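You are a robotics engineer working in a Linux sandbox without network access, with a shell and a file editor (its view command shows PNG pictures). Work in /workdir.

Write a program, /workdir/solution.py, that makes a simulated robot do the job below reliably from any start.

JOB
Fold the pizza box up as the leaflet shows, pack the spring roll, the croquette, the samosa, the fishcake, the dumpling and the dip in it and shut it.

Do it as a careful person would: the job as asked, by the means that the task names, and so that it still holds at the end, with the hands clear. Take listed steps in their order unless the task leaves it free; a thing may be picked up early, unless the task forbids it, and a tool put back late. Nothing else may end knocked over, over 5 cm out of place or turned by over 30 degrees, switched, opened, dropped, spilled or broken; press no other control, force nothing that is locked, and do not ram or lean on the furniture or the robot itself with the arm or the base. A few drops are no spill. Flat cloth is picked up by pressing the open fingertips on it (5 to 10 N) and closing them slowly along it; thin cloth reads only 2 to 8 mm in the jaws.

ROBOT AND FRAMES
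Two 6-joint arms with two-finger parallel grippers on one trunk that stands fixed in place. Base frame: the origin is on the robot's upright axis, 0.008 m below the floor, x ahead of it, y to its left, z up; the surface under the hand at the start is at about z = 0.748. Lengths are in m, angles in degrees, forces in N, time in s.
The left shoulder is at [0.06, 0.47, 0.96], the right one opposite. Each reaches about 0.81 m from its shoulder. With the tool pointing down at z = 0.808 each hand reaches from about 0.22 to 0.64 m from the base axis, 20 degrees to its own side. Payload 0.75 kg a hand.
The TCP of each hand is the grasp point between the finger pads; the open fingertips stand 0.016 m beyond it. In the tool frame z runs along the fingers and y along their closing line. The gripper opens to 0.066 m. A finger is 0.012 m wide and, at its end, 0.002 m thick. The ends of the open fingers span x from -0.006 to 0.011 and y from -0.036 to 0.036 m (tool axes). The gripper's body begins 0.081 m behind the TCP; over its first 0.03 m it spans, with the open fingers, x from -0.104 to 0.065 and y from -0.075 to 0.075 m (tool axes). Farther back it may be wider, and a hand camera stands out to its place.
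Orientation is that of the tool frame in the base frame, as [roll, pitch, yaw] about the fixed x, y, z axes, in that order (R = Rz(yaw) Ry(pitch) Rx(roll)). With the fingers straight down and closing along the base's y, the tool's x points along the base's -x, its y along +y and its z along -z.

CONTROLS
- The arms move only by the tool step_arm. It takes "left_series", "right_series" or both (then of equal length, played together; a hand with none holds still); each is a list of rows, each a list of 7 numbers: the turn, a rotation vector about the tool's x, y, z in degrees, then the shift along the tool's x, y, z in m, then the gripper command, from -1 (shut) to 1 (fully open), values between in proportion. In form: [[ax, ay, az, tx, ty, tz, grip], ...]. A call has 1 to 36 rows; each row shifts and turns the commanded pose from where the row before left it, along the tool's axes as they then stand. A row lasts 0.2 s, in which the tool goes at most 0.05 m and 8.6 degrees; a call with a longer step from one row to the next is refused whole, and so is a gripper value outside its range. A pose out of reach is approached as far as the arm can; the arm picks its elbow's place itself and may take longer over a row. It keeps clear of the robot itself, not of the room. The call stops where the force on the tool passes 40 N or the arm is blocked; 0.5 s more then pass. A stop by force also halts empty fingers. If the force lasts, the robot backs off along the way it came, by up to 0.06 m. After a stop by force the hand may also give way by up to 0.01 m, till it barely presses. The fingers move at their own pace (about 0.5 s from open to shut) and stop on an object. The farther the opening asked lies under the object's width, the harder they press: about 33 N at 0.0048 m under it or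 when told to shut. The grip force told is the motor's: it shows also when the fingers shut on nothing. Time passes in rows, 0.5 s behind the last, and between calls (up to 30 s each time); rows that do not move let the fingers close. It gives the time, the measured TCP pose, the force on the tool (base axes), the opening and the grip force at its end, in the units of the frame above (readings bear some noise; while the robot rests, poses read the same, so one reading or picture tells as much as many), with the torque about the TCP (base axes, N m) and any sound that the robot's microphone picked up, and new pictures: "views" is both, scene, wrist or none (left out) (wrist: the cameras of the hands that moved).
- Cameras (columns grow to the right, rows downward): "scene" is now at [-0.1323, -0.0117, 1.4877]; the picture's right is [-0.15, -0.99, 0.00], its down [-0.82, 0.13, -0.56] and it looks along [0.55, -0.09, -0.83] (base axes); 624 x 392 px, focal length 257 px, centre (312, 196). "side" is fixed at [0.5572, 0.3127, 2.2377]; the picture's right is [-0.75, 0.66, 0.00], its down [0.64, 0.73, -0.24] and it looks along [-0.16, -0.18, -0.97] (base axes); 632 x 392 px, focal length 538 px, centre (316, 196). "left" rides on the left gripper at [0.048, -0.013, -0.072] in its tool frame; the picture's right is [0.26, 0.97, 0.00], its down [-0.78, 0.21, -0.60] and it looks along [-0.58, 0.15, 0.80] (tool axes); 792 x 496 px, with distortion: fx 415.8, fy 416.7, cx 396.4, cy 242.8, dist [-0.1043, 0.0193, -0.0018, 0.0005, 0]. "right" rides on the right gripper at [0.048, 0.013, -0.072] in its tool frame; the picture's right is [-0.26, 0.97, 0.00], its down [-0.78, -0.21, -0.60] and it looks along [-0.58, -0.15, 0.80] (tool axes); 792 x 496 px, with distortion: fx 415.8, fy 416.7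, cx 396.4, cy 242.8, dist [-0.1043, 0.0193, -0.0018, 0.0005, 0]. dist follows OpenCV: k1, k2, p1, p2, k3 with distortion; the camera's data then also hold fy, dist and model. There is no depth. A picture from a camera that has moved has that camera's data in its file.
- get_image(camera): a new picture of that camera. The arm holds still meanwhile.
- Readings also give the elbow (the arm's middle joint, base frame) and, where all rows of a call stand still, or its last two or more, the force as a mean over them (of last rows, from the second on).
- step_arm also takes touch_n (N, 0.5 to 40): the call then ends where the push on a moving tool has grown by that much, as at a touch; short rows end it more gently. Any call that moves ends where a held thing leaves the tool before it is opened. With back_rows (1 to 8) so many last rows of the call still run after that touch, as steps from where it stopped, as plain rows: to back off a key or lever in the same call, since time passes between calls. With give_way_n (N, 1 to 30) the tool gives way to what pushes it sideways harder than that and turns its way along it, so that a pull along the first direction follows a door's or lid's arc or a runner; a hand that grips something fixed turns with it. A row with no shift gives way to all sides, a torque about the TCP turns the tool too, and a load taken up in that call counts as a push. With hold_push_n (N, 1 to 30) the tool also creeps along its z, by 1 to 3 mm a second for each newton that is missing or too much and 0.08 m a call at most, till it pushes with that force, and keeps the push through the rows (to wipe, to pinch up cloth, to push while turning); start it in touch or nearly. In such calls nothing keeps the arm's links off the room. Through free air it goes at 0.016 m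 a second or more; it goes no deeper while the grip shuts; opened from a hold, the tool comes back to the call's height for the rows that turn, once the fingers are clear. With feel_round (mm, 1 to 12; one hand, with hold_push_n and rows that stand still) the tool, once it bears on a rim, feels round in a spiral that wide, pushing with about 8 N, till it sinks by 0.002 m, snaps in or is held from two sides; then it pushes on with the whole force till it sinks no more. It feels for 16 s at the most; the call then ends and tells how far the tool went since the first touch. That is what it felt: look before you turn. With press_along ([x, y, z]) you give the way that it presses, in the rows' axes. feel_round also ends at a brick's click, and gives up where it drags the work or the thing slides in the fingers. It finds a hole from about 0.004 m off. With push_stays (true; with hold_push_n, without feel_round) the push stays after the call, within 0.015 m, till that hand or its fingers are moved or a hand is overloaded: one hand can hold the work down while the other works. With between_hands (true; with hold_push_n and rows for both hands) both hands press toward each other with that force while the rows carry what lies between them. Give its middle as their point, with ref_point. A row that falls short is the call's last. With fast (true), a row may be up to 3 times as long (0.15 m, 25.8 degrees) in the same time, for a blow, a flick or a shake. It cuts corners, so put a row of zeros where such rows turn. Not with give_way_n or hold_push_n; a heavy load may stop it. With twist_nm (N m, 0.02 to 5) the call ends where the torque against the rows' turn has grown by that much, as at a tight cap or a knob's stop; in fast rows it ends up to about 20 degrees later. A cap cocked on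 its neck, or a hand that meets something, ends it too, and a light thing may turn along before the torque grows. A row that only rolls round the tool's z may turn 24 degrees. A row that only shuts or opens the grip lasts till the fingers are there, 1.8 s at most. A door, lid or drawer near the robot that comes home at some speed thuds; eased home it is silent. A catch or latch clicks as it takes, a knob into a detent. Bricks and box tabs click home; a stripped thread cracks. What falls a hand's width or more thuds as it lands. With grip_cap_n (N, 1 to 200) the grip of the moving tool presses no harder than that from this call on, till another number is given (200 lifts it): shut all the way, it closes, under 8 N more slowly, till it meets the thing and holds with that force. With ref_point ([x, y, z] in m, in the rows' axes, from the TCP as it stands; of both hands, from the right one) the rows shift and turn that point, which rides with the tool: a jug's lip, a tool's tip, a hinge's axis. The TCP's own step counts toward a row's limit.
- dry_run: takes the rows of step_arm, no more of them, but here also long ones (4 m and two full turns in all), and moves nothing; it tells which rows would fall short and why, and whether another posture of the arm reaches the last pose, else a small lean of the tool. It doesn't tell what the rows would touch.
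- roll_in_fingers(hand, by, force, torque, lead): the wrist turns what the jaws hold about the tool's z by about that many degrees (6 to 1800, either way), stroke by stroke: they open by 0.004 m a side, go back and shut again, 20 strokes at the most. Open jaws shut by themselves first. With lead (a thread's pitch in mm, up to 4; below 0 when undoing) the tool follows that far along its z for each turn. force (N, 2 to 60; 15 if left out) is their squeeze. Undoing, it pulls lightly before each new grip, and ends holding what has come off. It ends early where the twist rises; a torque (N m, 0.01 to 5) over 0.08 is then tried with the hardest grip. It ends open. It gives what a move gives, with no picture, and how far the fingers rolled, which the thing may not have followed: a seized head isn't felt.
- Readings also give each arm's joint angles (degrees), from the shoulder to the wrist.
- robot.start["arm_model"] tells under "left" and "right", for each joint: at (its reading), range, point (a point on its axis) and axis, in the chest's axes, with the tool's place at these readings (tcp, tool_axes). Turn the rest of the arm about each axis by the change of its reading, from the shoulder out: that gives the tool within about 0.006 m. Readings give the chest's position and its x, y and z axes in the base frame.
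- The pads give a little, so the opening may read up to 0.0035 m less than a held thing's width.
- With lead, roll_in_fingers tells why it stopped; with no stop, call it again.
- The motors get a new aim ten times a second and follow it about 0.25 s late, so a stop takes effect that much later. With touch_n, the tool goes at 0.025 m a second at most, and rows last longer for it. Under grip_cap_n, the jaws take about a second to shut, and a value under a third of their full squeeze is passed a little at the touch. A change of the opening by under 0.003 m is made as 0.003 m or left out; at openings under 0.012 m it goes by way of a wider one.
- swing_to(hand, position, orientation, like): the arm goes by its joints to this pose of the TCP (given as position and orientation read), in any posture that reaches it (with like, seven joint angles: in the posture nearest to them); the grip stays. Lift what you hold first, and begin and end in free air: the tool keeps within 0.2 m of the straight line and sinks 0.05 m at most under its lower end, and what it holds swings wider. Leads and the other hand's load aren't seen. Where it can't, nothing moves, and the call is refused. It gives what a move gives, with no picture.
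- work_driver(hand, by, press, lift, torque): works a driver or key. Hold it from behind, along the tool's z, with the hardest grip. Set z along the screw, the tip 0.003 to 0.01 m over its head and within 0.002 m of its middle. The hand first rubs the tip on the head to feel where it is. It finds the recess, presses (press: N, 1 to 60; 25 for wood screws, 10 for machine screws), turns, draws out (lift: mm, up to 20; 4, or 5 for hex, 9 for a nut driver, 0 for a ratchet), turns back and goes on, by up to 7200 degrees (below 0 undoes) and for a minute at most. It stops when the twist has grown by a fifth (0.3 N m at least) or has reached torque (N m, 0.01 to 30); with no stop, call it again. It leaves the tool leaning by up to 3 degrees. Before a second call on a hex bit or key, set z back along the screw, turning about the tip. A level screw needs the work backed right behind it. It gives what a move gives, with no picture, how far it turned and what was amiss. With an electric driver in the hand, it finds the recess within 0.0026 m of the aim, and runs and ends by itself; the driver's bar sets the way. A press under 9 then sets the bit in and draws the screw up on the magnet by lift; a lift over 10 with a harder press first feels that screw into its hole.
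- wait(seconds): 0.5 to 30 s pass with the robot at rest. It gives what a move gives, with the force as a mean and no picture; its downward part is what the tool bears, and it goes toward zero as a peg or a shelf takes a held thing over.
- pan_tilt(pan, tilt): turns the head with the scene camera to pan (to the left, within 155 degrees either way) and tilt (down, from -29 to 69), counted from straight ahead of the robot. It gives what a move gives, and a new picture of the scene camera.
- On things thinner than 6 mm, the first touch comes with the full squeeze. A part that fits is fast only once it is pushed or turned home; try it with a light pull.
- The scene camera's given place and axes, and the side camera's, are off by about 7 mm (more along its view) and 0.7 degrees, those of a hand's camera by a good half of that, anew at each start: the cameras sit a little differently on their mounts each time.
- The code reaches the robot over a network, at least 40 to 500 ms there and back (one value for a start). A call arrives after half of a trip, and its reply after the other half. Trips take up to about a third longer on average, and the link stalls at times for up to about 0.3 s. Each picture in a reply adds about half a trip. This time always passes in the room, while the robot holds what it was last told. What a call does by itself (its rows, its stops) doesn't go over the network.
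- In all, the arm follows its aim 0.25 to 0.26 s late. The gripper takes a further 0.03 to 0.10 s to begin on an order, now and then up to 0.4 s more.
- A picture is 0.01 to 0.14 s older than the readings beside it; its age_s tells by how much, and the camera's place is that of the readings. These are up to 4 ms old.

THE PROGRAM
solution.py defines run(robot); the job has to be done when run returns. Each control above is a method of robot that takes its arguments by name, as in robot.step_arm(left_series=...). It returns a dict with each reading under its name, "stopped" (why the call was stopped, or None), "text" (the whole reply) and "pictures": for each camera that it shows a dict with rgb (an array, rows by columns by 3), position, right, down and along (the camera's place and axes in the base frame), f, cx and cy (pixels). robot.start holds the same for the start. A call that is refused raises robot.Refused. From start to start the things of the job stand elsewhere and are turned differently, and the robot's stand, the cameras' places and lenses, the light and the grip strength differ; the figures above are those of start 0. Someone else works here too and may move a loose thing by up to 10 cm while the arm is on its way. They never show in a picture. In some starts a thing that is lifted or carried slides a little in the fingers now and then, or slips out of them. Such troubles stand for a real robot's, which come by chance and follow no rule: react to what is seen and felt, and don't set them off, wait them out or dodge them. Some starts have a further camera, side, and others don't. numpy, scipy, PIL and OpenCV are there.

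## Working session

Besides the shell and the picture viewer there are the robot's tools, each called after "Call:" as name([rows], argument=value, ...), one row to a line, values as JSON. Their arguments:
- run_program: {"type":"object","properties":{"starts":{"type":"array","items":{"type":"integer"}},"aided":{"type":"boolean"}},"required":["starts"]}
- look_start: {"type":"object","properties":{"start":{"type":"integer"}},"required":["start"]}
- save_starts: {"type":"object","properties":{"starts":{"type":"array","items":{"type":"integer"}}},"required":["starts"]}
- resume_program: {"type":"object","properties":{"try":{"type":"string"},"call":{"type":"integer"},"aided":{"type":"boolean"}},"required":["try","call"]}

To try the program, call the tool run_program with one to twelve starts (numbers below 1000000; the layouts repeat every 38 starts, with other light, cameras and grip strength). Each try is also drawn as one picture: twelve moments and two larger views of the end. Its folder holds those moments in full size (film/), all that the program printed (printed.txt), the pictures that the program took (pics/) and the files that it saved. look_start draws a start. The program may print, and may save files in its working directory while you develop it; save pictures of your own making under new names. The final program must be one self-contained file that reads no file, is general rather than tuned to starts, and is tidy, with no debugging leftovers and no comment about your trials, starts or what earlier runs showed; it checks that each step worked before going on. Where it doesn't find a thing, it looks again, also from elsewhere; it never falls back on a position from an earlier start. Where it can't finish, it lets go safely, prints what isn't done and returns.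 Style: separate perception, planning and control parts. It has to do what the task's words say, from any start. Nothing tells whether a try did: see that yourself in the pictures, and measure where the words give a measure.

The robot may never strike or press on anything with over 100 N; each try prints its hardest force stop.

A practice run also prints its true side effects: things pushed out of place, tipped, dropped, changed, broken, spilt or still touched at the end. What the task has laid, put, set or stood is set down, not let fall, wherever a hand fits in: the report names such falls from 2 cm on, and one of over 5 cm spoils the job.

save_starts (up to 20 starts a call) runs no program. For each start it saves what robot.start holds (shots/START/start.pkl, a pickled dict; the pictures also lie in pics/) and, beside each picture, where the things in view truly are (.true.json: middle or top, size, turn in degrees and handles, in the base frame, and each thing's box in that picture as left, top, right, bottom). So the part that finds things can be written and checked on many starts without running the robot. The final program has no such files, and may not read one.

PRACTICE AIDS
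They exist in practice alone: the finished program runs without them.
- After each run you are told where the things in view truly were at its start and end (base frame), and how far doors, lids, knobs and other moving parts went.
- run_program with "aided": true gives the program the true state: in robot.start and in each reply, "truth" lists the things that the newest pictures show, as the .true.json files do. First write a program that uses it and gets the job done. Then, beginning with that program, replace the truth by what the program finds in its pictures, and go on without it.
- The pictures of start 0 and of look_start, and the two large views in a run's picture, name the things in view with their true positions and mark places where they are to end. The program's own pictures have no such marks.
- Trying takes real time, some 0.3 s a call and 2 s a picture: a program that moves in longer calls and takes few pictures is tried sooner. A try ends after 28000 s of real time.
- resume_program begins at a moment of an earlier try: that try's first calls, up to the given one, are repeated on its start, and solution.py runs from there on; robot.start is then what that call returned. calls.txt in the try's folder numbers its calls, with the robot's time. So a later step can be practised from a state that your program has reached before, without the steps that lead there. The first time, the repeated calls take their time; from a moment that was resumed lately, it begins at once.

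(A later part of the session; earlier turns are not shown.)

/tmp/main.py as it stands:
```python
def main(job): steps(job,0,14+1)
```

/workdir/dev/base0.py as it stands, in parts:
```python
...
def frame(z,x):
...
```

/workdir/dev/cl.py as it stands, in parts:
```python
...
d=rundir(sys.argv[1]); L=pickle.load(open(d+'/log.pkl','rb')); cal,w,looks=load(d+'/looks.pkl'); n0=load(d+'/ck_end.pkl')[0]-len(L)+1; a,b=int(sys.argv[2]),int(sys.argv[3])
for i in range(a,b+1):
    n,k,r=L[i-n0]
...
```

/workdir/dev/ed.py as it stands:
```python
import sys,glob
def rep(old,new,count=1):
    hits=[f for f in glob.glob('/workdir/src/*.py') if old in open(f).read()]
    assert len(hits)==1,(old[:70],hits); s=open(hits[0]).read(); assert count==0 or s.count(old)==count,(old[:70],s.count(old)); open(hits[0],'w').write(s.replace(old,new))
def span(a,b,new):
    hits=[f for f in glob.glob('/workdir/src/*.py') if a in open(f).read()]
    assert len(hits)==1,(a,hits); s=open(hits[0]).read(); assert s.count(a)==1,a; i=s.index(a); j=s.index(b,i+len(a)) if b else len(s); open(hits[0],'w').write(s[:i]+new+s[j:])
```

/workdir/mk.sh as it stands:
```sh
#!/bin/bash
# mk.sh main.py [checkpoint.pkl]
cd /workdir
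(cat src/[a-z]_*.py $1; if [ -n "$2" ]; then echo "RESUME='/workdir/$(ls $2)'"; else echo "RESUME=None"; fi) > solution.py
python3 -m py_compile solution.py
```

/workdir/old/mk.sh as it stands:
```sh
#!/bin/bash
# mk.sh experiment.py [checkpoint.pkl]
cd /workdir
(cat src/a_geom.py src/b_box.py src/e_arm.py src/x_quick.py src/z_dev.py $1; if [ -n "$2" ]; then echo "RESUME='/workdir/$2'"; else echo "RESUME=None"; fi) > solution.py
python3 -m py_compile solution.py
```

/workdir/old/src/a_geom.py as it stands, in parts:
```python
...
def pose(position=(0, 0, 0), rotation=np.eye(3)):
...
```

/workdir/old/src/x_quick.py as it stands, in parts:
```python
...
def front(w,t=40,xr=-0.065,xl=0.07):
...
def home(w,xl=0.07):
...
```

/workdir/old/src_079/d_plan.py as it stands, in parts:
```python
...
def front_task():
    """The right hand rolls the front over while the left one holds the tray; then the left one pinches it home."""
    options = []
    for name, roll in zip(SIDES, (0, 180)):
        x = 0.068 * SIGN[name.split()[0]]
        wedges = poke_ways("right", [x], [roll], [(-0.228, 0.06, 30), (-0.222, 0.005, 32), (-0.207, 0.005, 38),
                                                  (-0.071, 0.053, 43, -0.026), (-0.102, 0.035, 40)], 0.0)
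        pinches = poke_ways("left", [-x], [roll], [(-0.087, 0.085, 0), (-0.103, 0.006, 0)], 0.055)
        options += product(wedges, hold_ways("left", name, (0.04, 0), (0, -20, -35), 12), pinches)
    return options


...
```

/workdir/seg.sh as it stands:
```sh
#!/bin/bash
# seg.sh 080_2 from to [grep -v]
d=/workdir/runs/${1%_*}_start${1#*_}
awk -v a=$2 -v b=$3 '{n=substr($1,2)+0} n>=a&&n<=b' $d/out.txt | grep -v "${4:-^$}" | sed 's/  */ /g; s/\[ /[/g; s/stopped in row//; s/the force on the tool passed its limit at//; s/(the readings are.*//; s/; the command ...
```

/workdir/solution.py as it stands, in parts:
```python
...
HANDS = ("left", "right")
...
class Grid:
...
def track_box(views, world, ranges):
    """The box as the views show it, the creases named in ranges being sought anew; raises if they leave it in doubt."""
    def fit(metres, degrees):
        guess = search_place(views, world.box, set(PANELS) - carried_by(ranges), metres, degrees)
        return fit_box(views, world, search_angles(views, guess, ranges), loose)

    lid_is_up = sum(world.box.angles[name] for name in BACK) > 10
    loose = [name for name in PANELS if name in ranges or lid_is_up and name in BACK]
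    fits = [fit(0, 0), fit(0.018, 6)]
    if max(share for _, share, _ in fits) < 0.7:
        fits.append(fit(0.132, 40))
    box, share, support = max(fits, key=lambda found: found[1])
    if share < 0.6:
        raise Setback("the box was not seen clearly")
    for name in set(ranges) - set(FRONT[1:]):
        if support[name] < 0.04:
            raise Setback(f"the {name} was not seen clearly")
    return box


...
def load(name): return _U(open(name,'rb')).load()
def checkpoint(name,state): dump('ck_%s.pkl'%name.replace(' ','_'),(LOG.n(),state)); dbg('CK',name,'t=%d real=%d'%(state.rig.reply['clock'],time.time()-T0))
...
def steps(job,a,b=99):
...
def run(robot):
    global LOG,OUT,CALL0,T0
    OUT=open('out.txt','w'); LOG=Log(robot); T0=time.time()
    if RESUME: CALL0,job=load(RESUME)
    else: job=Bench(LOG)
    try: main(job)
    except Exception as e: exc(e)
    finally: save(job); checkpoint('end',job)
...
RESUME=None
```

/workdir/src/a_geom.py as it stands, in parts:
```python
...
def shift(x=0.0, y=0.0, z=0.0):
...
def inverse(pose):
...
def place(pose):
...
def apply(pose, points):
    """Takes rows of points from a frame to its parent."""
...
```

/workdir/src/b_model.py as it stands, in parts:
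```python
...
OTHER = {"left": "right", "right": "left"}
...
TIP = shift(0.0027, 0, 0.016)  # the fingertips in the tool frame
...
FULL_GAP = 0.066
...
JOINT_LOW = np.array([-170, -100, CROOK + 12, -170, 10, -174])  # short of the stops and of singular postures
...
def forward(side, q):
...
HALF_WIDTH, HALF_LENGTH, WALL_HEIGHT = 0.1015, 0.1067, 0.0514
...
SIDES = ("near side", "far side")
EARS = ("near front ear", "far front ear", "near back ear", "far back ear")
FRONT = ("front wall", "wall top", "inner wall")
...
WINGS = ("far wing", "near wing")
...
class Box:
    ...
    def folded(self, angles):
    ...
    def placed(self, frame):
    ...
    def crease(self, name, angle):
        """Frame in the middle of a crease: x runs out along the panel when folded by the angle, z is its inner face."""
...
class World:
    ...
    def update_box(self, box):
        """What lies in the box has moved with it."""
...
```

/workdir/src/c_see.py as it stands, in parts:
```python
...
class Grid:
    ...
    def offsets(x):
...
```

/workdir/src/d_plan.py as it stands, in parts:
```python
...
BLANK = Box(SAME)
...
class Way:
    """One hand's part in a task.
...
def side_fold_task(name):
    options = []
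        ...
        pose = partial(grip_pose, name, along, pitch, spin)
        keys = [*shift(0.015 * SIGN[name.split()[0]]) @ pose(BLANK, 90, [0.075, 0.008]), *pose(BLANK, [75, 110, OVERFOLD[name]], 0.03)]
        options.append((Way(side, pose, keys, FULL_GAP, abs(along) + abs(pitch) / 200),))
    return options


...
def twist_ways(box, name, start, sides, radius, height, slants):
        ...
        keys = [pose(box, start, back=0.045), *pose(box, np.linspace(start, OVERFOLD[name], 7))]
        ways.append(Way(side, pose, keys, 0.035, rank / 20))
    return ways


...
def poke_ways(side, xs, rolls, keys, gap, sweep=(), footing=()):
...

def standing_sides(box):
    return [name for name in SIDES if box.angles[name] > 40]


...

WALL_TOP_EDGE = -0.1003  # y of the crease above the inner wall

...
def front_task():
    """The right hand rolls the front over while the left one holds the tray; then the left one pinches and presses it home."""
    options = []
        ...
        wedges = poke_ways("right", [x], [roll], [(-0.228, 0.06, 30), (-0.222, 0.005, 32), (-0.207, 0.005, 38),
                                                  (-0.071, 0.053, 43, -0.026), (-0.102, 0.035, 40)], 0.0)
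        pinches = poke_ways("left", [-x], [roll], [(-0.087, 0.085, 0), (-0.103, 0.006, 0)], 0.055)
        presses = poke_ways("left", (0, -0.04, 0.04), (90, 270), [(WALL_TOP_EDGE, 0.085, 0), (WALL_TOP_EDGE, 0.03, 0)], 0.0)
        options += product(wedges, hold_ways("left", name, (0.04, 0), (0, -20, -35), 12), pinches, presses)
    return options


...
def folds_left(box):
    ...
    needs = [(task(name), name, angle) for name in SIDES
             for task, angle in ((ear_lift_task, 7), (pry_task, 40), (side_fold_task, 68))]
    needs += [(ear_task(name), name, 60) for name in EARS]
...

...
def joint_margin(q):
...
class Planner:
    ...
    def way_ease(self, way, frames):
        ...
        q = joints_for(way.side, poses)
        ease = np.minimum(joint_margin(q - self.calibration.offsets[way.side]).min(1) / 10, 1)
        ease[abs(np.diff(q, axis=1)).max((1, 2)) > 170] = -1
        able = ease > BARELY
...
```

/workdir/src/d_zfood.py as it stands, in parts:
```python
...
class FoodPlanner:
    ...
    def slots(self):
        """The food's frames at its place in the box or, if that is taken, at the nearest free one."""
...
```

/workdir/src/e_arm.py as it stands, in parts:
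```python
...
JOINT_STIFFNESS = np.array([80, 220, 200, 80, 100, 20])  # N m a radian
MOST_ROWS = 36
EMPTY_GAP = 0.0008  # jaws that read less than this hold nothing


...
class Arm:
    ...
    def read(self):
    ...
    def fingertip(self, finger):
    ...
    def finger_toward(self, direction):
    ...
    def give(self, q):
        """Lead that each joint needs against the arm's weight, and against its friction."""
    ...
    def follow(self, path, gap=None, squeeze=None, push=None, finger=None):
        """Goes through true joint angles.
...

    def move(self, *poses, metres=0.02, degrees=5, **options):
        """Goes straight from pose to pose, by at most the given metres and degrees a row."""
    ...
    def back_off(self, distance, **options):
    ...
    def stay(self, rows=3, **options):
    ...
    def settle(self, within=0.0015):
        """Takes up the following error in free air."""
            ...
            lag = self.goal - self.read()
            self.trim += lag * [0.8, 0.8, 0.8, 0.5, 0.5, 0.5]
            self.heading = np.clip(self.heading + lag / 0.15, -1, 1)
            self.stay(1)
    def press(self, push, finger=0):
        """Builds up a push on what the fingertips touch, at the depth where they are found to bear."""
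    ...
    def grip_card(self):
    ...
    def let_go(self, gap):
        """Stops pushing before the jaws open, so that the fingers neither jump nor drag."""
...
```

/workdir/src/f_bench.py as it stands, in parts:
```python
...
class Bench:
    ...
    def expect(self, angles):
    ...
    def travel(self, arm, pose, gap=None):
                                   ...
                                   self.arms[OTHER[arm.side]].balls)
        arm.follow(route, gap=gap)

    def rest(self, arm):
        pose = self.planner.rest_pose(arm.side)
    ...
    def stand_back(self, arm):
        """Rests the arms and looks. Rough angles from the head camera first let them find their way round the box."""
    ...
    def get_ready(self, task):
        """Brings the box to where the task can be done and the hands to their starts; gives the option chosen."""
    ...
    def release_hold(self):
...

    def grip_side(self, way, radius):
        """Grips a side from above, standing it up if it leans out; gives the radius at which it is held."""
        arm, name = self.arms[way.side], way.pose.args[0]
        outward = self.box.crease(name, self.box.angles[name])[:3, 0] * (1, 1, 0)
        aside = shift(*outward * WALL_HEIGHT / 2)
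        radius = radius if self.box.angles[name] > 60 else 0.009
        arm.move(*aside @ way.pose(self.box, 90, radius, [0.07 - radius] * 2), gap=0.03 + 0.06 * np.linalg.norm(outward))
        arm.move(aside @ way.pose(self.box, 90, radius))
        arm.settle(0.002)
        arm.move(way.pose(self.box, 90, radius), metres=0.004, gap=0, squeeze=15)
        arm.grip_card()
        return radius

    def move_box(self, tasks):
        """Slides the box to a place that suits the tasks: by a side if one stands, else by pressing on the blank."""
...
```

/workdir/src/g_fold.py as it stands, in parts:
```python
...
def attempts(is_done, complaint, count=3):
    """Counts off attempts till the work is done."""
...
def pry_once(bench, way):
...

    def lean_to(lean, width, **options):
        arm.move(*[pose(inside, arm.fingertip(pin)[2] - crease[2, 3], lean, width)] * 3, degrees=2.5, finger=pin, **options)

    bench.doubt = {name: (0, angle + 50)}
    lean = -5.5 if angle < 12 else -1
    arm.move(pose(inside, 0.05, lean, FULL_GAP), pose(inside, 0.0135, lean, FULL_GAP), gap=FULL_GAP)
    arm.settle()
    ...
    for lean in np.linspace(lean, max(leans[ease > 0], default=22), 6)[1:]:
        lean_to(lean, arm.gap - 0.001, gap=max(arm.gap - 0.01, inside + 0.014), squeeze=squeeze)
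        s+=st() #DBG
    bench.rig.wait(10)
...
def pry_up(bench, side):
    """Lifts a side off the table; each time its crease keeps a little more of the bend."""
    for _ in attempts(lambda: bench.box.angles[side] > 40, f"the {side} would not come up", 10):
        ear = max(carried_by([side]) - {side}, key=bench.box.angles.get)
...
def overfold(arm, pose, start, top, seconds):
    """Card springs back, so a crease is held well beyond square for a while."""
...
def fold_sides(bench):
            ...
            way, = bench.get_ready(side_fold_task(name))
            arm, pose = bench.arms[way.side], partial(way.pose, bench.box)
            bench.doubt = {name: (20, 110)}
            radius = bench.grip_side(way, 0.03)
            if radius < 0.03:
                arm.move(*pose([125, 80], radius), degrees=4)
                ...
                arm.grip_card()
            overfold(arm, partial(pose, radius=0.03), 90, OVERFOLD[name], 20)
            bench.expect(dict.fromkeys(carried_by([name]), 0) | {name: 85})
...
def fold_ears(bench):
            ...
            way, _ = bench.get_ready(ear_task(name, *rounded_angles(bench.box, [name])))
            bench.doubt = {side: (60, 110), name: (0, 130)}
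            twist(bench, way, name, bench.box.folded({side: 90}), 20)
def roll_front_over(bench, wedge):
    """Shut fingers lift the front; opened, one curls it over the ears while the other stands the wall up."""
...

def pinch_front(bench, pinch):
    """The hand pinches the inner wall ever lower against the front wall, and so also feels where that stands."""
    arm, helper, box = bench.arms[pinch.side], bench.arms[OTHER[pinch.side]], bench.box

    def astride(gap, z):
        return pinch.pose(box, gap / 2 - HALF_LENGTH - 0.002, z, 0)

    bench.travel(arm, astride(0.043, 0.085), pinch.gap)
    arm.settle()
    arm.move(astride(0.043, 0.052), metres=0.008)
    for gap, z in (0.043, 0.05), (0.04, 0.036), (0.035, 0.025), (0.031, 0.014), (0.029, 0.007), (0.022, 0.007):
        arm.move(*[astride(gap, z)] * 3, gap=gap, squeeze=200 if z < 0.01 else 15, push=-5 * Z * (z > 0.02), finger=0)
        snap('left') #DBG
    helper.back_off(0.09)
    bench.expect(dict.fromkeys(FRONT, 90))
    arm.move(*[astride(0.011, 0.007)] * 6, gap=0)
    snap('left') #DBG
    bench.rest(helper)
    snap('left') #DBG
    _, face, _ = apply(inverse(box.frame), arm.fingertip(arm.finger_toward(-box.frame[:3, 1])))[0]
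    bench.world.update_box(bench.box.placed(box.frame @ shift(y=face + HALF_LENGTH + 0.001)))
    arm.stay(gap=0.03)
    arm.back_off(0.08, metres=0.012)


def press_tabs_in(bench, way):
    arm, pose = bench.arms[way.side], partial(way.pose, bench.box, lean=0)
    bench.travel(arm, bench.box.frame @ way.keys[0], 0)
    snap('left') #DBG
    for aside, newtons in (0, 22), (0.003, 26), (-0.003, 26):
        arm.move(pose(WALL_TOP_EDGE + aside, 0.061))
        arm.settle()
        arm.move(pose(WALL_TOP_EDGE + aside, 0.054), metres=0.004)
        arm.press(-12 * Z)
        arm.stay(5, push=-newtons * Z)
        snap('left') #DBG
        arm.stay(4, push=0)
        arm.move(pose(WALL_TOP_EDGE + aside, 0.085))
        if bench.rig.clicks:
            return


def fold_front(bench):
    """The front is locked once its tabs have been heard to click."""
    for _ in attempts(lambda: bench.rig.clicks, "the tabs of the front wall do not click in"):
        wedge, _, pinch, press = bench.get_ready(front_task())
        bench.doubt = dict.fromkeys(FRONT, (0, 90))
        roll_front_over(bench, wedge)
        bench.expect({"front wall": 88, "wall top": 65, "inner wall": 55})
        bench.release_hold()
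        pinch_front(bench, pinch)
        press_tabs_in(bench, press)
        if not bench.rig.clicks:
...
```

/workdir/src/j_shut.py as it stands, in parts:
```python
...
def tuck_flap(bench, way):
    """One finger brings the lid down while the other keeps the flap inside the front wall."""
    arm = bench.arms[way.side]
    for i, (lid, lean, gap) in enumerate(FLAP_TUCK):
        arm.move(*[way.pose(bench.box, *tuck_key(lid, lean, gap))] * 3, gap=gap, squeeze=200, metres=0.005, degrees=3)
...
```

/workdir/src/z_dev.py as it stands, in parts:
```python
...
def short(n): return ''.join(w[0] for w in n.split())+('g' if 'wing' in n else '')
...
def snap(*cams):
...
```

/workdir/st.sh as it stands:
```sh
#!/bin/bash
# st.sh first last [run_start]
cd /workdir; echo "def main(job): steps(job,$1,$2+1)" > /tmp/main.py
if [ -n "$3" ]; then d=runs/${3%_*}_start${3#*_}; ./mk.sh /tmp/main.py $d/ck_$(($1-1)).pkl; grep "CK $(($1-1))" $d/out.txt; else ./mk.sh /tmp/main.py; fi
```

```bash
cd /workdir && cp -r src old/src_081 && sed -n '/^def contrast/,/^def search_angles/p' src/c_see.py && python3 - <<'E'
exec(open('/workdir/dev/ed.py').read())
# arm bookkeeping
rep('''    def move(self, *poses, metres''','''    def take_bearings(self):
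        """Learns the following error in free air. One that is too large for sag means that a command was cut short."""
        self.trim += self.goal - self.read()
        if abs(self.trim).max() > MOST_TRIM:
            sag, friction = self.give(self.read())
            self.command = forward(self.side, self.read() + sag + friction * self.heading) @ inverse(TIP)
            self.trim = np.zeros(6)

    def move(self, *poses, metres''')
rep('''MOST_ROWS = 36
''','''MOST_ROWS = 36
MOST_TRIM = 3  # degrees
''')
rep('''            self.trim += lag * [0.8, 0.8, 0.8, 0.5, 0.5, 0.5]
''','''            self.trim = np.clip(self.trim + lag * [0.8, 0.8, 0.8, 0.5, 0.5, 0.5], -MOST_TRIM, MOST_TRIM)
''')
rep('''        arm.follow(route, gap=gap)
''','''        arm.follow(route, gap=gap)
        arm.take_bearings()
''')
rep('''        ease = np.minimum(joint_margin(q - self.calibration.offsets[way.side]).min(1) / 10, 1)
''','''        # The wrist must not come straight between two key poses either.
        least_bend = np.minimum(q[:, 1:, 4], q[:, :-1, 4]) * np.cos(np.radians(np.diff(q[..., 3]) / 2))
        margins = np.hstack([joint_margin(q - self.calibration.offsets[way.side]), least_bend - JOINT_LOW[4]])
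        ease = np.minimum(margins.min(1) / 10, 1)
''')
# prying
span('''    def lean_to(lean, width, **options):''','''    bench.doubt = {name: (0, angle + 50)}''','''    def lean_to(lean, width, **options):
        """As the panel rises the card slips under the pin, so the hand goes out to meet the crease."""
        slip = np.interp(lean, (12, 32), (0, 0.012 * (name in SIDES)))
        arm.move(*[pose(inside - slip, arm.fingertip(pin)[2] - crease[2, 3], lean, width)] * 3, degrees=2.5, finger=pin, **options)

''')
rep('''        lean_to(lean, arm.gap - 0.001, gap=max(arm.gap - 0.01, inside + 0.014), squeeze=squeeze)
''','''        lean_to(lean, arm.gap - 0.001, gap=max(arm.gap - 0.01, inside + 0.014), squeeze=squeeze,
                push=push * np.interp(lean, (13, 30), (1, 0.65)))
''')
rep('''lambda: bench.box.angles[side] > 40, f"the {side} would not come up"''','''lambda: side in standing_sides(bench.box), f"the {side} would not come up"''')
rep('''def standing_sides(box):
    return [name for name in SIDES if box.angles[name] > 40]''','''STANDING = 50  # the angle from which a side can be gripped from above


def standing_sides(box):
    return [name for name in SIDES if box.angles[name] > STANDING]''')
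rep('(pry_task, 40)','(pry_task, STANDING)')
rep('''pose(BLANK, 90, [0.075, 0.008])''','''pose(BLANK, 90, [0.075, 0.015])''')
span('''    def grip_side(self, way, radius):''','''    def move_box''','''    def grip_side(self, way, radius):
        """Grips a side from above; where it leans out, the closing jaws follow its edge as it stands up."""
        arm, name = self.arms[way.side], way.pose.args[0]
        edge, upright = place(self.box.crease(name, [self.box.angles[name], 90]) @ shift(WALL_HEIGHT))
        above, astride = shift(*edge - upright) @ way.pose(self.box, 90, radius, [0.075 - radius, 0])
        arm.move(above, above, gap=0.04 + np.linalg.norm(edge - upright))
        arm.move(astride)
        arm.settle(0.002)
        arm.move(way.pose(self.box, 90, radius), metres=0.005, gap=0, squeeze=15)
        arm.grip_card()

''')
span('''            radius = bench.grip_side(way, 0.03)''','''            overfold(arm, partial(pose, radius=0.03)''','''            bench.grip_side(way, 0.03)
''')
rep('''            arm, pose = bench.arms[way.side], partial(way.pose, bench.box)
            bench.doubt = {name: (20, 110)}''','''            arm = bench.arms[way.side]
            bench.doubt = {name: (30, 110)}''')
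rep('partial(pose, radius=0.03)','partial(way.pose, bench.box, radius=0.03)')
rep('bench.doubt = {name: (0, angle + 50)}','bench.doubt = {name: (max(angle - 15, 0), angle + 50)}')
rep('bench.doubt = {side: (60, 110), name: (0, 130)}','bench.doubt = {side: (74, 96), name: (0, 130)}')
rep('''ways.append(Way(side, pose, keys, 0.035, rank / 20))''','''ways.append(Way(side, pose, keys, 0.035 if name in WINGS else 0.045, rank / 20))''')
# front
span('''def pinch_front(bench, pinch):''',None,'''def pinch_front(bench, pinch):
    """The hand pinches the inner wall ever lower against the front wall, and so also feels where that stands."""
    arm, helper, box = bench.arms[pinch.side], bench.arms[OTHER[pinch.side]], bench.box

    def astride(gap, z, lean=0):
        return pinch.pose(box, -HALF_LENGTH - 0.002, z, lean, gap / 2)

    bench.travel(arm, astride(0.043, 0.085), pinch.gap)
    arm.settle()
    arm.move(astride(0.043, 0.052), metres=0.008)
    for gap, z in (0.043, 0.05), (0.04, 0.036), (0.035, 0.025), (0.031, 0.014), (0.029, 0.007), (0.022, 0.007):
        arm.move(*[astride(gap, z)] * 3, gap=gap, squeeze=200 if z < 0.01 else 15, push=-5 * Z * (z > 0.02), finger=0)
        snap('left') #DBG
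    helper.back_off(0.07)
    for _ in attempts(lambda: arm.gap < 0.011, "the inner wall does not come up to the front wall", 6):
        # Rocking lets the inner wall rise as its tabs scrape over the floor.
        arm.move(astride(0.016, 0.007, 6), *[astride(0.011, 0.007)] * 4, degrees=1.5, gap=0)
        snap('left') #DBG
    _, face, _ = apply(inverse(box.frame), arm.fingertip(arm.finger_toward(-box.frame[:3, 1])))[0]
    bench.world.update_box(box.placed(box.frame @ shift(y=face + HALF_LENGTH + 0.001)).folded(dict.fromkeys(FRONT, 90)))


def press_tabs_in(bench, way):
    """While the pinch keeps the tabs over their slots, the other hand hooks a finger over the wall and presses."""
    arm, pincher = bench.arms[way.side], bench.arms[OTHER[way.side]]
    hook = way.pose(bench.box, *WALL_HOOK)
    arm.move(shift(z=0.025) @ hook, gap=-2 * WALL_HOOK[-1])
    arm.settle(0.002)
    arm.move(hook, metres=0.005)
    pincher.stay(squeeze=8)
    arm.press(-10 * Z, arm.finger_toward(Z))
    snap('right','left') #DBG
    for newtons, gap in (20, 0), (24, 0.014), (26, 0), (28, 0.014):
        if not bench.rig.clicks:
            pincher.stay(gap=gap, squeeze=8)
            arm.stay(6, push=-newtons * Z)
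            snap('right') #DBG
    arm.stay(push=-8 * Z)
    pincher.stay(gap=0.05, squeeze=15)
    pincher.back_off(0.09, metres=0.012)
    arm.stay(push=0)
    arm.move(shift(z=0.03) @ hook, shift(z=0.03) @ hook @ shift(z=-0.05))
    snap('right') #DBG


def fold_front(bench):
    """The front is locked once its tabs have been heard to click."""
    for _ in attempts(lambda: bench.rig.clicks, "the tabs of the front wall do not click in"):
        wedge, _, pinch = bench.get_ready(front_task())
        bench.doubt = dict.fromkeys(FRONT, (0, 90))
        roll_front_over(bench, wedge)
        bench.expect({"front wall": 88, "wall top": 65, "inner wall": 55})
        bench.release_hold()
        pinch_front(bench, pinch)
        press_tabs_in(bench, wedge)
        if not bench.rig.clicks:
            bench.stand_back(bench.arms[pinch.side])
    bench.expect(dict.fromkeys(SIDES + EARS[:2] + FRONT, 90))
    bench.doubt = {}


''')
rep('''WALL_TOP_EDGE = -0.1003  # y of the crease above the inner wall''','''WALL_HOOK = (-0.094, 0.05, 46, -0.015)  # the upper finger's pad lies on the crease above the inner wall''')
rep('''then the left one pinches and presses it home.''','''then that one pinches the front.''')
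rep('''(-0.071, 0.053, 43, -0.026), (-0.102, 0.035, 40)], 0.0)''','''(-0.069, 0.04, 43, -0.026), WALL_HOOK], 0.0)''')
span('''        presses = poke_ways''','''        options += product(wedges''','')
rep(', 12), pinches, presses)',', 12), pinches)')
E
./st.sh 3 3 081_0; for s in 34 1 7 15; do grep "CK 2" runs/081_start$s/out.txt; done
```

```text
def contrast(views, guesses, names, every):
    """For a stack of guessed boxes, how plainly the views show edges round the named panels."""
    chosen = np.flatnonzero(np.isin(RIM_PARTS, [PARTS.index(name) for name in names]))[::every]
    frames = guesses.frames[:, RIM_PARTS[chosen]]
    spots = moved(frames, RIM_POINTS[chosen])
    along, outward = [moved(frames, way, 0) for way in (np.cross(Z, RIM_OUTWARD[chosen]), RIM_OUTWARD[chosen])]
    total = 0
    for view in views:
        pixels, normals = view.across(spots, along, outward, view.eye)
        step = normals * (1 + 0.005 * view.pixels_a_metre(spots, view.eye))[..., None]
        inner, outer = view.colours(pixels - step), view.colours(pixels + step)
        edge = np.clip(np.maximum((outer - inner) @ NOT_CARD, abs((outer - inner) @ BRIGHT)), 0, 0.5)
        total += np.nansum(edge - np.clip(inner @ NOT_CARD - 0.4, 0, 0.5), -1)
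    return total


def search_place(views, box, names, metres, degrees):
    offsets = np.arange(-metres, metres + 0.001, 0.006)
    x, y = np.reshape(np.meshgrid(offsets, offsets), (2, -1))
    found = []
    for yaw in range(-degrees, degrees + 1, 2):
        frames = box.frame @ flat_pose(x, y, 0, yaw)
        scores = contrast(views, box.placed(frames), names, 4)
        found.append((scores.max(), frames[scores.argmax()]))
    return box.placed(max(found, key=lambda pair: pair[0])[1])


def search_angles(views, box, ranges):
[507] CK 2 t=949 real=941
[509] CK 2 t=1046 real=1017
[556] CK 2 t=962 real=966
[487] CK 2 t=1027 real=1007
[727] CK 2 t=1329 real=1297
```

```bash
cd /workdir && python3 - <<'E'
exec(open('/workdir/dev/ed.py').read())
rep('''    if max(share for _, share, _ in fits) < 0.7:
        fits.append(fit(0.132, 40))
''','''    for enough, degrees in (0.7, 40), (0.6, 100):
        if max(share for _, share, _ in fits) < enough:
            fits.append(fit(0.132, degrees))
''')
rep('range(-degrees, degrees + 1, 2)','range(-degrees, degrees + 1, max(degrees // 25, 2))')
rep('''    if RESUME: CALL0,job=load(RESUME)
''','''    if RESUME and robot.start['clock']>1:
        CALL0,job=min(map(load,RESUME),key=lambda c:sum(np.linalg.norm(np.subtract(c[1].rig.reply[h+'_position'],robot.start[h+'_position'])) for h in HANDS) if 'left_position' in robot.start else abs(c[1].rig.reply['clock']+1-robot.start['clock']))
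''')
E
cat > mk.sh <<'E'
#!/bin/bash
# mk.sh main.py [checkpoint.pkl ...]
cd /workdir; m=$1; shift
(cat src/[a-z]_*.py $m; echo -n "RESUME=["; for f in "$@"; do echo -n "'/workdir/$(ls $f)',"; done; echo "]") > solution.py
python3 -m py_compile solution.py
E
cat > st.sh <<'E'
#!/bin/bash
# st.sh first last [run_start ...]
cd /workdir; a=$1; echo "def main(job): steps(job,$1,$2+1)" > /tmp/main.py; shift; shift; cks=""
for r in "$@"; do d=runs/${r%_*}_start${r#*_}; cks="$cks $d/ck_$((a-1)).pkl"; echo -n "$d "; grep "CK $((a-1)) " $d/out.txt; done
./mk.sh /tmp/main.py $cks
E
./st.sh 3 3 081_0 081_34 081_7; tail -3 runs/079*/calls.txt; head -c 600 runs/079*/printed.txt
```

```text
runs/081_start0 [507] CK 2 t=949 real=941
runs/081_start34 [509] CK 2 t=1046 real=1017
runs/081_start7 [487] CK 2 t=1027 real=1007
797 1395.8 s get_image
798 1396.0 s get_image
799 1396.2 s get_image
```

Call:
resume_program(try="081_start0", call=507, aided=true)

```text
start 0: the program ran to its end; ended at 1061 s after 85 calls; force stops 0; side effects: pizza box front is still touched; pizza box inner is still touched; picture: runs/082_start0/film.png
truly, at the start (base frame, m): pizza box middle [0.317, 0.192, 0.75], turned 21.0 degrees; spring roll middle [0.489, -0.351, 0.77], turned 4.0 degrees; pizza box inside top [0.316, 0.194, 0.751], turned 21.0 degrees; croquette middle [0.529, -0.283, 0.771], turned -5.0 degrees; samosa middle [0.444, -0.268, 0.768], turned 10.0 degrees; fishcake middle [0.535, -0.203, 0.767], turned 0.0 degrees; dumpling middle [0.45, -0.188, 0.771], turned -8.0 degrees; dip middle [0.49, -0.118, 0.774], turned 15.0 degrees; pizza box front wall middle [0.365, 0.069, 0.75], turned to -0.0 degrees (shut 90.0, open 0.0); pizza box wall top middle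 [0.375, 0.042, 0.75], turned to -0.0 degrees (shut 90.0, open 0.0); pizza box inner wall middle [0.386, 0.016, 0.75], turned to 0.0 degrees (shut 90.0, open 0.0); pizza box left front ear middle [0.247, 0.023, 0.75], turned to -0.0 degrees (shut 90.0, open 0.0); pizza box right front ear middle [0.483, 0.115, 0.75], turned to -0.0 degrees (shut 90.0, open 0.0); pizza box left side middle [0.198, 0.146, 0.75], turned to 0.0 degrees (shut 90.0, open 0.0); pizza box right side middle [0.435, 0.239, 0.75], turned to 0.0 degrees (shut 90.0, open 0.0); chopping board middle [0.489, -0.233, 0.753], turned 0.0 degrees
truly, at the end (base frame, m): pizza box middle [0.353, 0.193, 0.856], turned 14.0 degrees; spring roll middle [0.489, -0.351, 0.77], turned 4.0 degrees; pizza box inside top [0.353, 0.195, 0.858], turned 14.0 degrees; croquette middle [0.529, -0.283, 0.771], turned -5.0 degrees; samosa middle [0.444, -0.268, 0.768], turned 10.0 degrees; fishcake middle [0.535, -0.203, 0.767], turned 0.0 degrees; dumpling middle [0.45, -0.188, 0.771], turned -8.0 degrees; dip middle [0.49, -0.118, 0.774], turned 15.0 degrees; pizza box left front ear middle [0.309, 0.072, 0.864], turned to 89.6 degrees (shut 90.0, open 0.0); pizza box right front ear middle [0.448, 0.107, 0.842], turned to 89.6 degrees (shut 90.0, open 0.0); pizza box wall top middle [0.384, 0.084, 0.877], turned to 85.2 degrees (shut 90.0, open 0.0); pizza box inner wall middle [0.378, 0.093, 0.855], turned to 93.9 degrees (shut 90.0, open 0.0); pizza box front wall middle [0.379, 0.087, 0.852], turned to 89.5 degrees (shut 90.0, open 0.0); pizza box right side middle [0.456, 0.212, 0.865], turned to 89.0 degrees (shut 90.0, open 0.0); pizza box left side middle [0.26, 0.163, 0.896], turned to 89.0 degrees (shut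 90.0, open 0.0); pizza box right back ear middle [0.409, 0.301, 0.897], turned to 93.1 degrees (shut 90.0, open 0.0)
truly, parts that move: pizza box front wall turns from 90 (shut) to 0 (open) degrees: -0 at the start, -0.7 to 91.2 on the way, 89.5 at the end; pizza box wall top turns from 90 (shut) to 0 (open) degrees: -0 at the start, -0.1 to 98.2 on the way, 85.2 at the end; pizza box inner wall turns from 90 (shut) to 0 (open) degrees: 0 at the start, 0 to 107.6 on the way, 93.9 at the end; pizza box left front ear turns from 90 (shut) to 0 (open) degrees: -0 at the start, -6.8 to 159.1 on the way, 89.6 at the end; pizza box right front ear turns from 90 (shut) to 0 (open) degrees: -0 at the start, -14 to 156.7 on the way, 89.6 at the end; pizza box left side turns from 90 (shut) to 0 (open) degrees: 0 at the start, -0.1 to 139 on the way, 89 at the end; pizza box right side turns from 90 (shut) to 0 (open) degrees: 0 at the start, -0.1 to 142.6 on the way, 89 at the end; pizza box back wall turns from 90 (shut) to 0 (open) degrees: -0 at the start, -4.5 to 1.4 on the way, 0 at the end
```

```bash
cd /workdir && W=120 ./seg.sh 082_0 540 600 | sed -E 's/ (nbe|fbe)9[0-9]//g'; python3 dev/cl.py 082_0 569 592;  rm -f /tmp/m.png; python3 dev/ims.py 082_0 0.6 3 $(seq 574 592)
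```

```text
[543] snap 369 223 750 y0 t0 fw6 wt3 iw3 nfe92 ffe93 F0,0,2 g0.0
[545] snap 372 230 750 y2 t0 fw26 wt41 iw13 nfe92 ffe93 F-1,-9,1 g0.0
[548] snap 372 230 750 y2 t0 fw91 wt70 iw11 nfe110 ffe104 F-3,-9,7 g51.6
[559] snap 372 231 750 y2 t0 fw91 wt87 iw12 nfe102 fs91 ffe103 F-1,3,9 g43.0
[561] snap 372 231 750 y2 t0 fw90 wt87 iw23 ns92 nfe100 fs92 ffe101 F-4,4,19 g40.8
[563] snap 374 223 750 y0 t0 fw90 wt98 iw42 ns91 nfe93 fs91 ffe92 F0,1,4 g34.2
[565] snap 378 222 750 y-1 t0 fw90 wt98 iw52 ns91 nfe92 fs91 ffe92 F0,1,3 g30.8
[567] snap 377 222 750 y-1 t0 fw90 wt98 iw57 ns91 nfe92 fs91 ffe92 F-5,5,4 g28.2
[569] snap 378 222 750 y-1 t0 fw89 wt95 iw65 ns91 fs91 F-4,3,6 g23.8
[572] snap 378 220 750 y0 t0 fw90 wt73 iw108 F6,-5,-1 g8.4
[579] snap 375 218 750 y1 t0 fw90 wt74 iw106 F0,3,10 g30.2
[582] snap 372 215 752 y2 t1 fw90 wt75 iw105 F4,8,17 g31.4
[583] HEARD click, click
[585] snap 363 213 771 y6 t11 fw90 wt85 iw95 F0,5,15 g31.6
[587] STOPPED  2 (right hand): the held thing left the tool
[592] snap 353 193 857 y14 t18 fw90 wt85 iw94 F2,7,-4 g29.8
[592] CK 3 t=1060 real=170
[592] CK end t=1060 real=170
570 r 4 -67,-118,101.5|-67,-155,66.2 F4,6,-2 g51.6/52 f0 
571 l 12 71,-100,9.4|71,-109,9.4 F6,-5,-1 g8.4/0 f24 
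573 r 2 -68,-94,75.4|-68,-117,50.9 F0,-2,1 g34.0/30 f0 
574 r 5 -67,-95,49.5|-68,-117,27.2 F-2,-4,3 g31.2/30 f0 
575 l 3 71,-100,9.4|71,-109,9.4 F6,-6,-1 g8.4/0 f24 
576 r 3 -68,-95,47.1|-68,-117,24.4 F0,0,3 g31.6/30 f2 
577 r 3 -69,-94,40.9|-70,-115,19.2 F0,3,10 g30.2/30 f4 
580 l 3 71,-101,9.2|71,-110,9.3 F5,-6,-3 g8.4/0 f24 
581 r 6 -73,-95,35.0|-73,-117,12.7 F4,8,17 g31.4/30 f9 
583 l 3 69,-100,9.2|69,-114,9.3 F3,-5,0 g14.6/14 f4 
584 r 6 -78,-100,22.6|-78,-123,0.7 F0,5,15 g31.6/30 f9 
586 r 3 -79,-100,22.3|-79,-123,0.4 F1,4,1 g31.6/30 f9 
587 l 3 70,-80,7.4|70,-130,7.8 F3,-3,0 g50.2/50 f0 stopped in row 2 (right hand): the held 
588 l 2 70,-79,10.8|70,-129,11.0 F5,-3,-3 g50.2/50 f0 
589 l 8 70,-78,102.2|70,-128,102.6 F1,0,-2 g50.2/50 f0 
590 r 3 -77,-97,26.7|-77,-119,5.8 F0,0,-5 g29.8/30 f3 
591 r 5 -73,-129,114.6|-73,-149,93.1 F2,7,-4 g29.8/30 f3 
```

View /tmp/m.png

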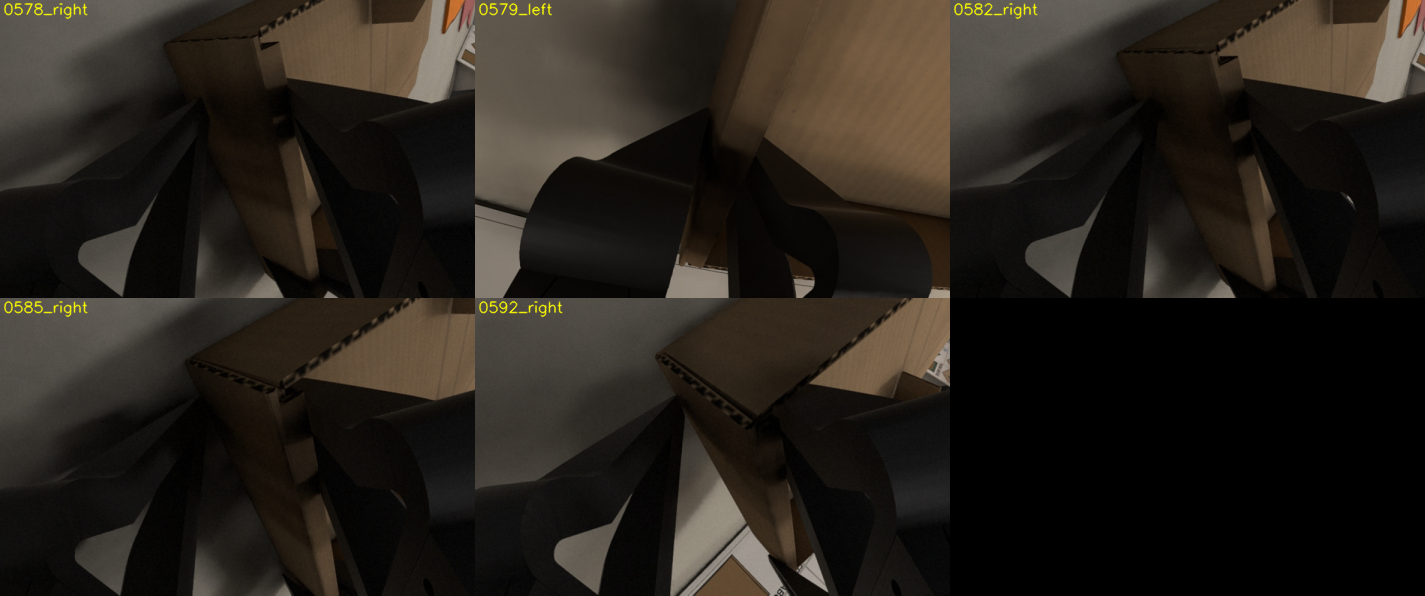

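```bash
cd /workdir && python3 dev/cl.py 080_2 593 612 | grep " l "; python3 - <<'E'
exec(open('/workdir/dev/ed.py').read())
span('''    helper.back_off(0.07)
''','''def fold_front''','''    helper.back_off(0.09)
    for _ in attempts(lambda: arm.gap < 0.011, "the inner wall does not come up to the front wall", 6):
        # Rocking lets the inner wall rise as its tabs scrape over the floor.
        arm.move(astride(0.016, 0.009, 6), *[astride(0.011, 0.009)] * 4, degrees=1.5, gap=0)
        snap('left') #DBG
    # In a light pinch the tabs sink into the mouths of their slots.
    arm.stay(5, gap=arm.gap - 0.0008)
    snap('left') #DBG
    arm.stay(5, push=-12 * Z)
    snap('left') #DBG
    bench.expect(dict.fromkeys(FRONT, 90))
    bench.rest(helper)
    snap('left') #DBG
    _, face, _ = apply(inverse(box.frame), arm.fingertip(arm.finger_toward(-box.frame[:3, 1])))[0]
    bench.world.update_box(bench.box.placed(box.frame @ shift(y=face + HALF_LENGTH + 0.001)))
    arm.let_go(FULL_GAP)
    arm.move(astride(FULL_GAP + 0.01, 0.1) @ shift(y=0.0), metres=0.012) if 0 else arm.move(pinch.pose(bench.box, -0.085, 0.1, 0), metres=0.012)
    snap('left') #DBG


def press_tabs_in(bench, way):
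    arm, pose = bench.arms[way.side], partial(way.pose, bench.box, lean=0)
    bench.travel(arm, bench.box.frame @ way.keys[0], 0)
    for aside, newtons in (0, 20), (0.003, 24), (-0.003, 24):
        if bench.rig.clicks:
            return
        arm.move(pose(WALL_TOP_EDGE + aside, 0.061))
        arm.settle()
        arm.move(pose(WALL_TOP_EDGE + aside, 0.054), metres=0.004)
        arm.press(-12 * Z)
        arm.stay(5, push=-newtons * Z)
        snap('left') #DBG
        arm.stay(4, push=0)
        arm.move(pose(WALL_TOP_EDGE + aside, 0.085))


''')
rep('arm.move(astride(FULL_GAP + 0.01, 0.1) @ shift(y=0.0), metres=0.012) if 0 else ','')
rep('wedge, _, pinch = bench','wedge, _, pinch, press = bench')
rep('press_tabs_in(bench, wedge)','press_tabs_in(bench, press)')
rep('''WALL_HOOK = (-0.094, 0.05, 46, -0.015)  # the upper finger's pad lies on the crease above the inner wall''','''WALL_TOP_EDGE = -0.1003  # y of the crease above the inner wall''')
rep('''then that one pinches the front.''','''then that one pinches and presses it home.''')
rep('''(-0.069, 0.04, 43, -0.026), WALL_HOOK], 0.0)''','''(-0.069, 0.045, 43, -0.026)], 0.0)''')
rep('''        options += product(wedges''','''        presses = poke_ways("left", (0, -0.04, 0.04), (90, 270), [(WALL_TOP_EDGE, 0.1, 0), (WALL_TOP_EDGE, 0.03, 0)], 0.0)
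        options += product(wedges''')
rep(', 12), pinches)',', 12), pinches, presses)')
E
./st.sh 3 3 081_0 081_34 081_7
```

```text
593 l 6 72,-90,11.8|72,-109,11.6 F-5,6,4 g18.7/0 f25 -39 47 72 0 61 -35 
605 l 3 74,-99,12.1|74,-107,12.1 F1,-1,0 g8.6/0 f8 
610 l 3 74,-88,12.1|74,-118,12.1 F1,-1,0 g29.9/30 f0 
runs/081_start0 [507] CK 2 t=949 real=941
runs/081_start34 [509] CK 2 t=1046 real=1017
runs/081_start7 [487] CK 2 t=1027 real=1007
```

Call:
resume_program(try="081_start0", call=507, aided=true)

```text
start 0: the program ran to its end; ended at 1057 s after 76 calls; force stops 0; side effects: none; picture: runs/083_start0/film.png
truly, at the start (base frame, m): pizza box middle [0.317, 0.192, 0.75], turned 21.0 degrees; spring roll middle [0.489, -0.351, 0.77], turned 4.0 degrees; pizza box inside top [0.316, 0.194, 0.751], turned 21.0 degrees; croquette middle [0.529, -0.283, 0.771], turned -5.0 degrees; samosa middle [0.444, -0.268, 0.768], turned 10.0 degrees; fishcake middle [0.535, -0.203, 0.767], turned 0.0 degrees; dumpling middle [0.45, -0.188, 0.771], turned -8.0 degrees; dip middle [0.49, -0.118, 0.774], turned 15.0 degrees; pizza box front wall middle [0.365, 0.069, 0.75], turned to -0.0 degrees (shut 90.0, open 0.0); pizza box wall top middle [0.375, 0.042, 0.75], turned to -0.0 degrees (shut 90.0, open 0.0); pizza box inner wall middle [0.386, 0.016, 0.75], turned to 0.0 degrees (shut 90.0, open 0.0); pizza box left front ear middle [0.247, 0.023, 0.75], turned to -0.0 degrees (shut 90.0, open 0.0); pizza box right front ear middle [0.483, 0.115, 0.75], turned to -0.0 degrees (shut 90.0, open 0.0); pizza box left side middle [0.198, 0.146, 0.75], turned to 0.0 degrees (shut 90.0, open 0.0); pizza box right side middle [0.435, 0.239, 0.75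], turned to 0.0 degrees (shut 90.0, open 0.0); chopping board middle [0.489, -0.233, 0.753], turned 0.0 degrees
truly, at the end (base frame, m): pizza box middle [0.372, 0.225, 0.75], turned 0.0 degrees; spring roll middle [0.489, -0.351, 0.77], turned 4.0 degrees; pizza box inside top [0.372, 0.226, 0.751], turned 0.0 degrees; croquette middle [0.529, -0.283, 0.771], turned -5.0 degrees; samosa middle [0.444, -0.268, 0.768], turned 10.0 degrees; fishcake middle [0.535, -0.203, 0.767], turned 0.0 degrees; dumpling middle [0.45, -0.188, 0.771], turned -8.0 degrees; dip middle [0.49, -0.118, 0.774], turned 15.0 degrees; pizza box wall top middle [0.372, 0.121, 0.801], turned to 80.3 degrees (shut 90.0, open 0.0); pizza box inner wall middle [0.372, 0.125, 0.777], turned to 98.8 degrees (shut 90.0, open 0.0); pizza box front wall middle [0.372, 0.118, 0.775], turned to 89.5 degrees (shut 90.0, open 0.0); pizza box left front ear middle [0.299, 0.121, 0.776], turned to 89.6 degrees (shut 90.0, open 0.0); pizza box right front ear middle [0.445, 0.121, 0.776], turned to 89.6 degrees (shut 90.0, open 0.0); pizza box left side middle [0.27, 0.225, 0.775], turned to 88.7 degrees (shut 90.0, open 0.0); pizza box right side middle [0.474, 0.224, 0.775], turned to 88.9 degrees (shut 90.0, open 0.0); pizza box left back ear middle [0.299, 0.327, 0.776], turned to 92.2 degrees (shut 90.0, open 0.0)
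truly, parts that move: pizza box front wall turns from 90 (shut) to 0 (open) degrees: -0 at the start, -0 to 91.2 on the way, 89.5 at the end; pizza box wall top turns from 90 (shut) to 0 (open) degrees: -0 at the start, -0 to 98.4 on the way, 80.3 at the end; pizza box inner wall turns from 90 (shut) to 0 (open) degrees: 0 at the start, 0 to 104.7 on the way, 98.8 at the end; pizza box left front ear turns from 90 (shut) to 0 (open) degrees: -0 at the start, -0 to 109.2 on the way, 89.6 at the end; pizza box right front ear turns from 90 (shut) to 0 (open) degrees: -0 at the start, -0 to 103.1 on the way, 89.6 at the end; pizza box left side turns from 90 (shut) to 0 (open) degrees: 0 at the start, 0 to 91.5 on the way, 88.7 at the end; pizza box right side turns from 90 (shut) to 0 (open) degrees: 0 at the start, 0 to 91.6 on the way, 88.9 at the end; pizza box right back ear turns from 90 (shut) to 0 (open) degrees: 93.1 at the start, 93.1 to 93.1 on the way, 93.1 at the end
```

```bash
cd /workdir && W=120 ./seg.sh 083_0 558 620 | sed -E 's/ (nbe|fbe)9[0-9]//g'; python3 dev/cl.py 083_0 569 600 2>&1 | head -20
```

```text
[559] snap 372 231 750 y2 t0 fw91 wt88 iw13 ns91 nfe102 fs91 ffe102 F-3,2,8 g42.8
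[561] snap 372 231 750 y2 t0 fw90 wt84 iw36 ns92 nfe98 fs92 ffe99 F-4,3,15 g40.2
[563] snap 374 224 750 y1 t0 fw91 wt98 iw40 ns91 nfe93 fs91 ffe93 F-2,3,6 g35.2
[565] snap 375 223 750 y0 t0 fw90 wt98 iw53 ns91 nfe92 fs91 ffe92 F-4,4,1 g30.4
[567] snap 378 222 750 y-1 t0 fw90 wt98 iw59 ns91 nfe91 fs91 ffe91 F-4,4,5 g27.6
[569] snap 377 223 750 y-1 t0 fw89 wt93 iw68 F-5,6,5 g23.4
[572] snap 375 221 750 y0 t0 fw90 wt76 iw105 F3,-4,-3 g8.4
[574] snap 375 221 750 y0 t0 fw90 wt76 iw104 F6,-7,-2 g8.8
[575] HEARD click, click
[576] snap 374 223 750 y0 t0 fw90 wt80 iw100 F1,-1,10 g8.8
[578] snap 374 223 750 y0 t0 fw90 wt80 iw100 F1,-1,11 g8.8
[582] snap 372 225 750 y0 t0 fw90 wt80 iw99 F0,0,-3 g66.0
[583] CK 3 t=1057 real=149
[583] CK end t=1057 real=149
570 r 5 -68,-130,115.5|-68,-168,80.2 F3,4,-2 g51.6/52 f0 
571 l 12 69,-99,9.5|69,-108,9.5 F3,-4,-3 g8.4/0 f27 
573 l 5 69,-99,9.0|69,-108,9.1 F6,-7,-2 g8.8/8 f7 
575 l 5 68,-98,7.9|68,-106,7.9 F1,-1,10 g8.8/8 f9 
577 r 23 -110,-650,289.3|-45,-659,288.9 F3,0,2 g65.6/66 f0 
579 l 2 66,-96,8.1|66,-105,8.1 F0,0,-3 g8.8/8 f9 
580 l 3 68,-68,10.2|68,-134,9.6 F0,0,-2 g66.0/66 f0 
581 l 8 68,-50,98.7|68,-116,98.6 F0,0,-3 g66.0/66 f0 
583 l 17 1,-98,99.6|1,-98,99.6 F6,-4,0 g0.0/0 f26 
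Traceback (most recent call last):
  File "/workdir/dev/cl.py", line 4, in <module>
    n,k,r=L[i-n0]
          ~^^^^^^
IndexError: list index out of range
```

```bash
cd /workdir && python3 - <<'E'
exec(open('/workdir/dev/ed.py').read())
rep('''        if bench.rig.clicks:
            return
        arm.move(pose(WALL_TOP_EDGE + aside, 0.061))''','''        arm.move(pose(WALL_TOP_EDGE + aside, 0.061))''')
rep('''        arm.move(pose(WALL_TOP_EDGE + aside, 0.085))
''','''        arm.move(pose(WALL_TOP_EDGE + aside, 0.085))
        if bench.rig.clicks:
            return
''')
E
sed -i 's/^for i in range(a,b+1):/for i in range(a,min(b+1,n0+len(L))):/' dev/cl.py
./st.sh 3 3 081_0 081_34 081_7
```

```text
runs/081_start0 [507] CK 2 t=949 real=941
runs/081_start34 [509] CK 2 t=1046 real=1017
runs/081_start7 [487] CK 2 t=1027 real=1007
```

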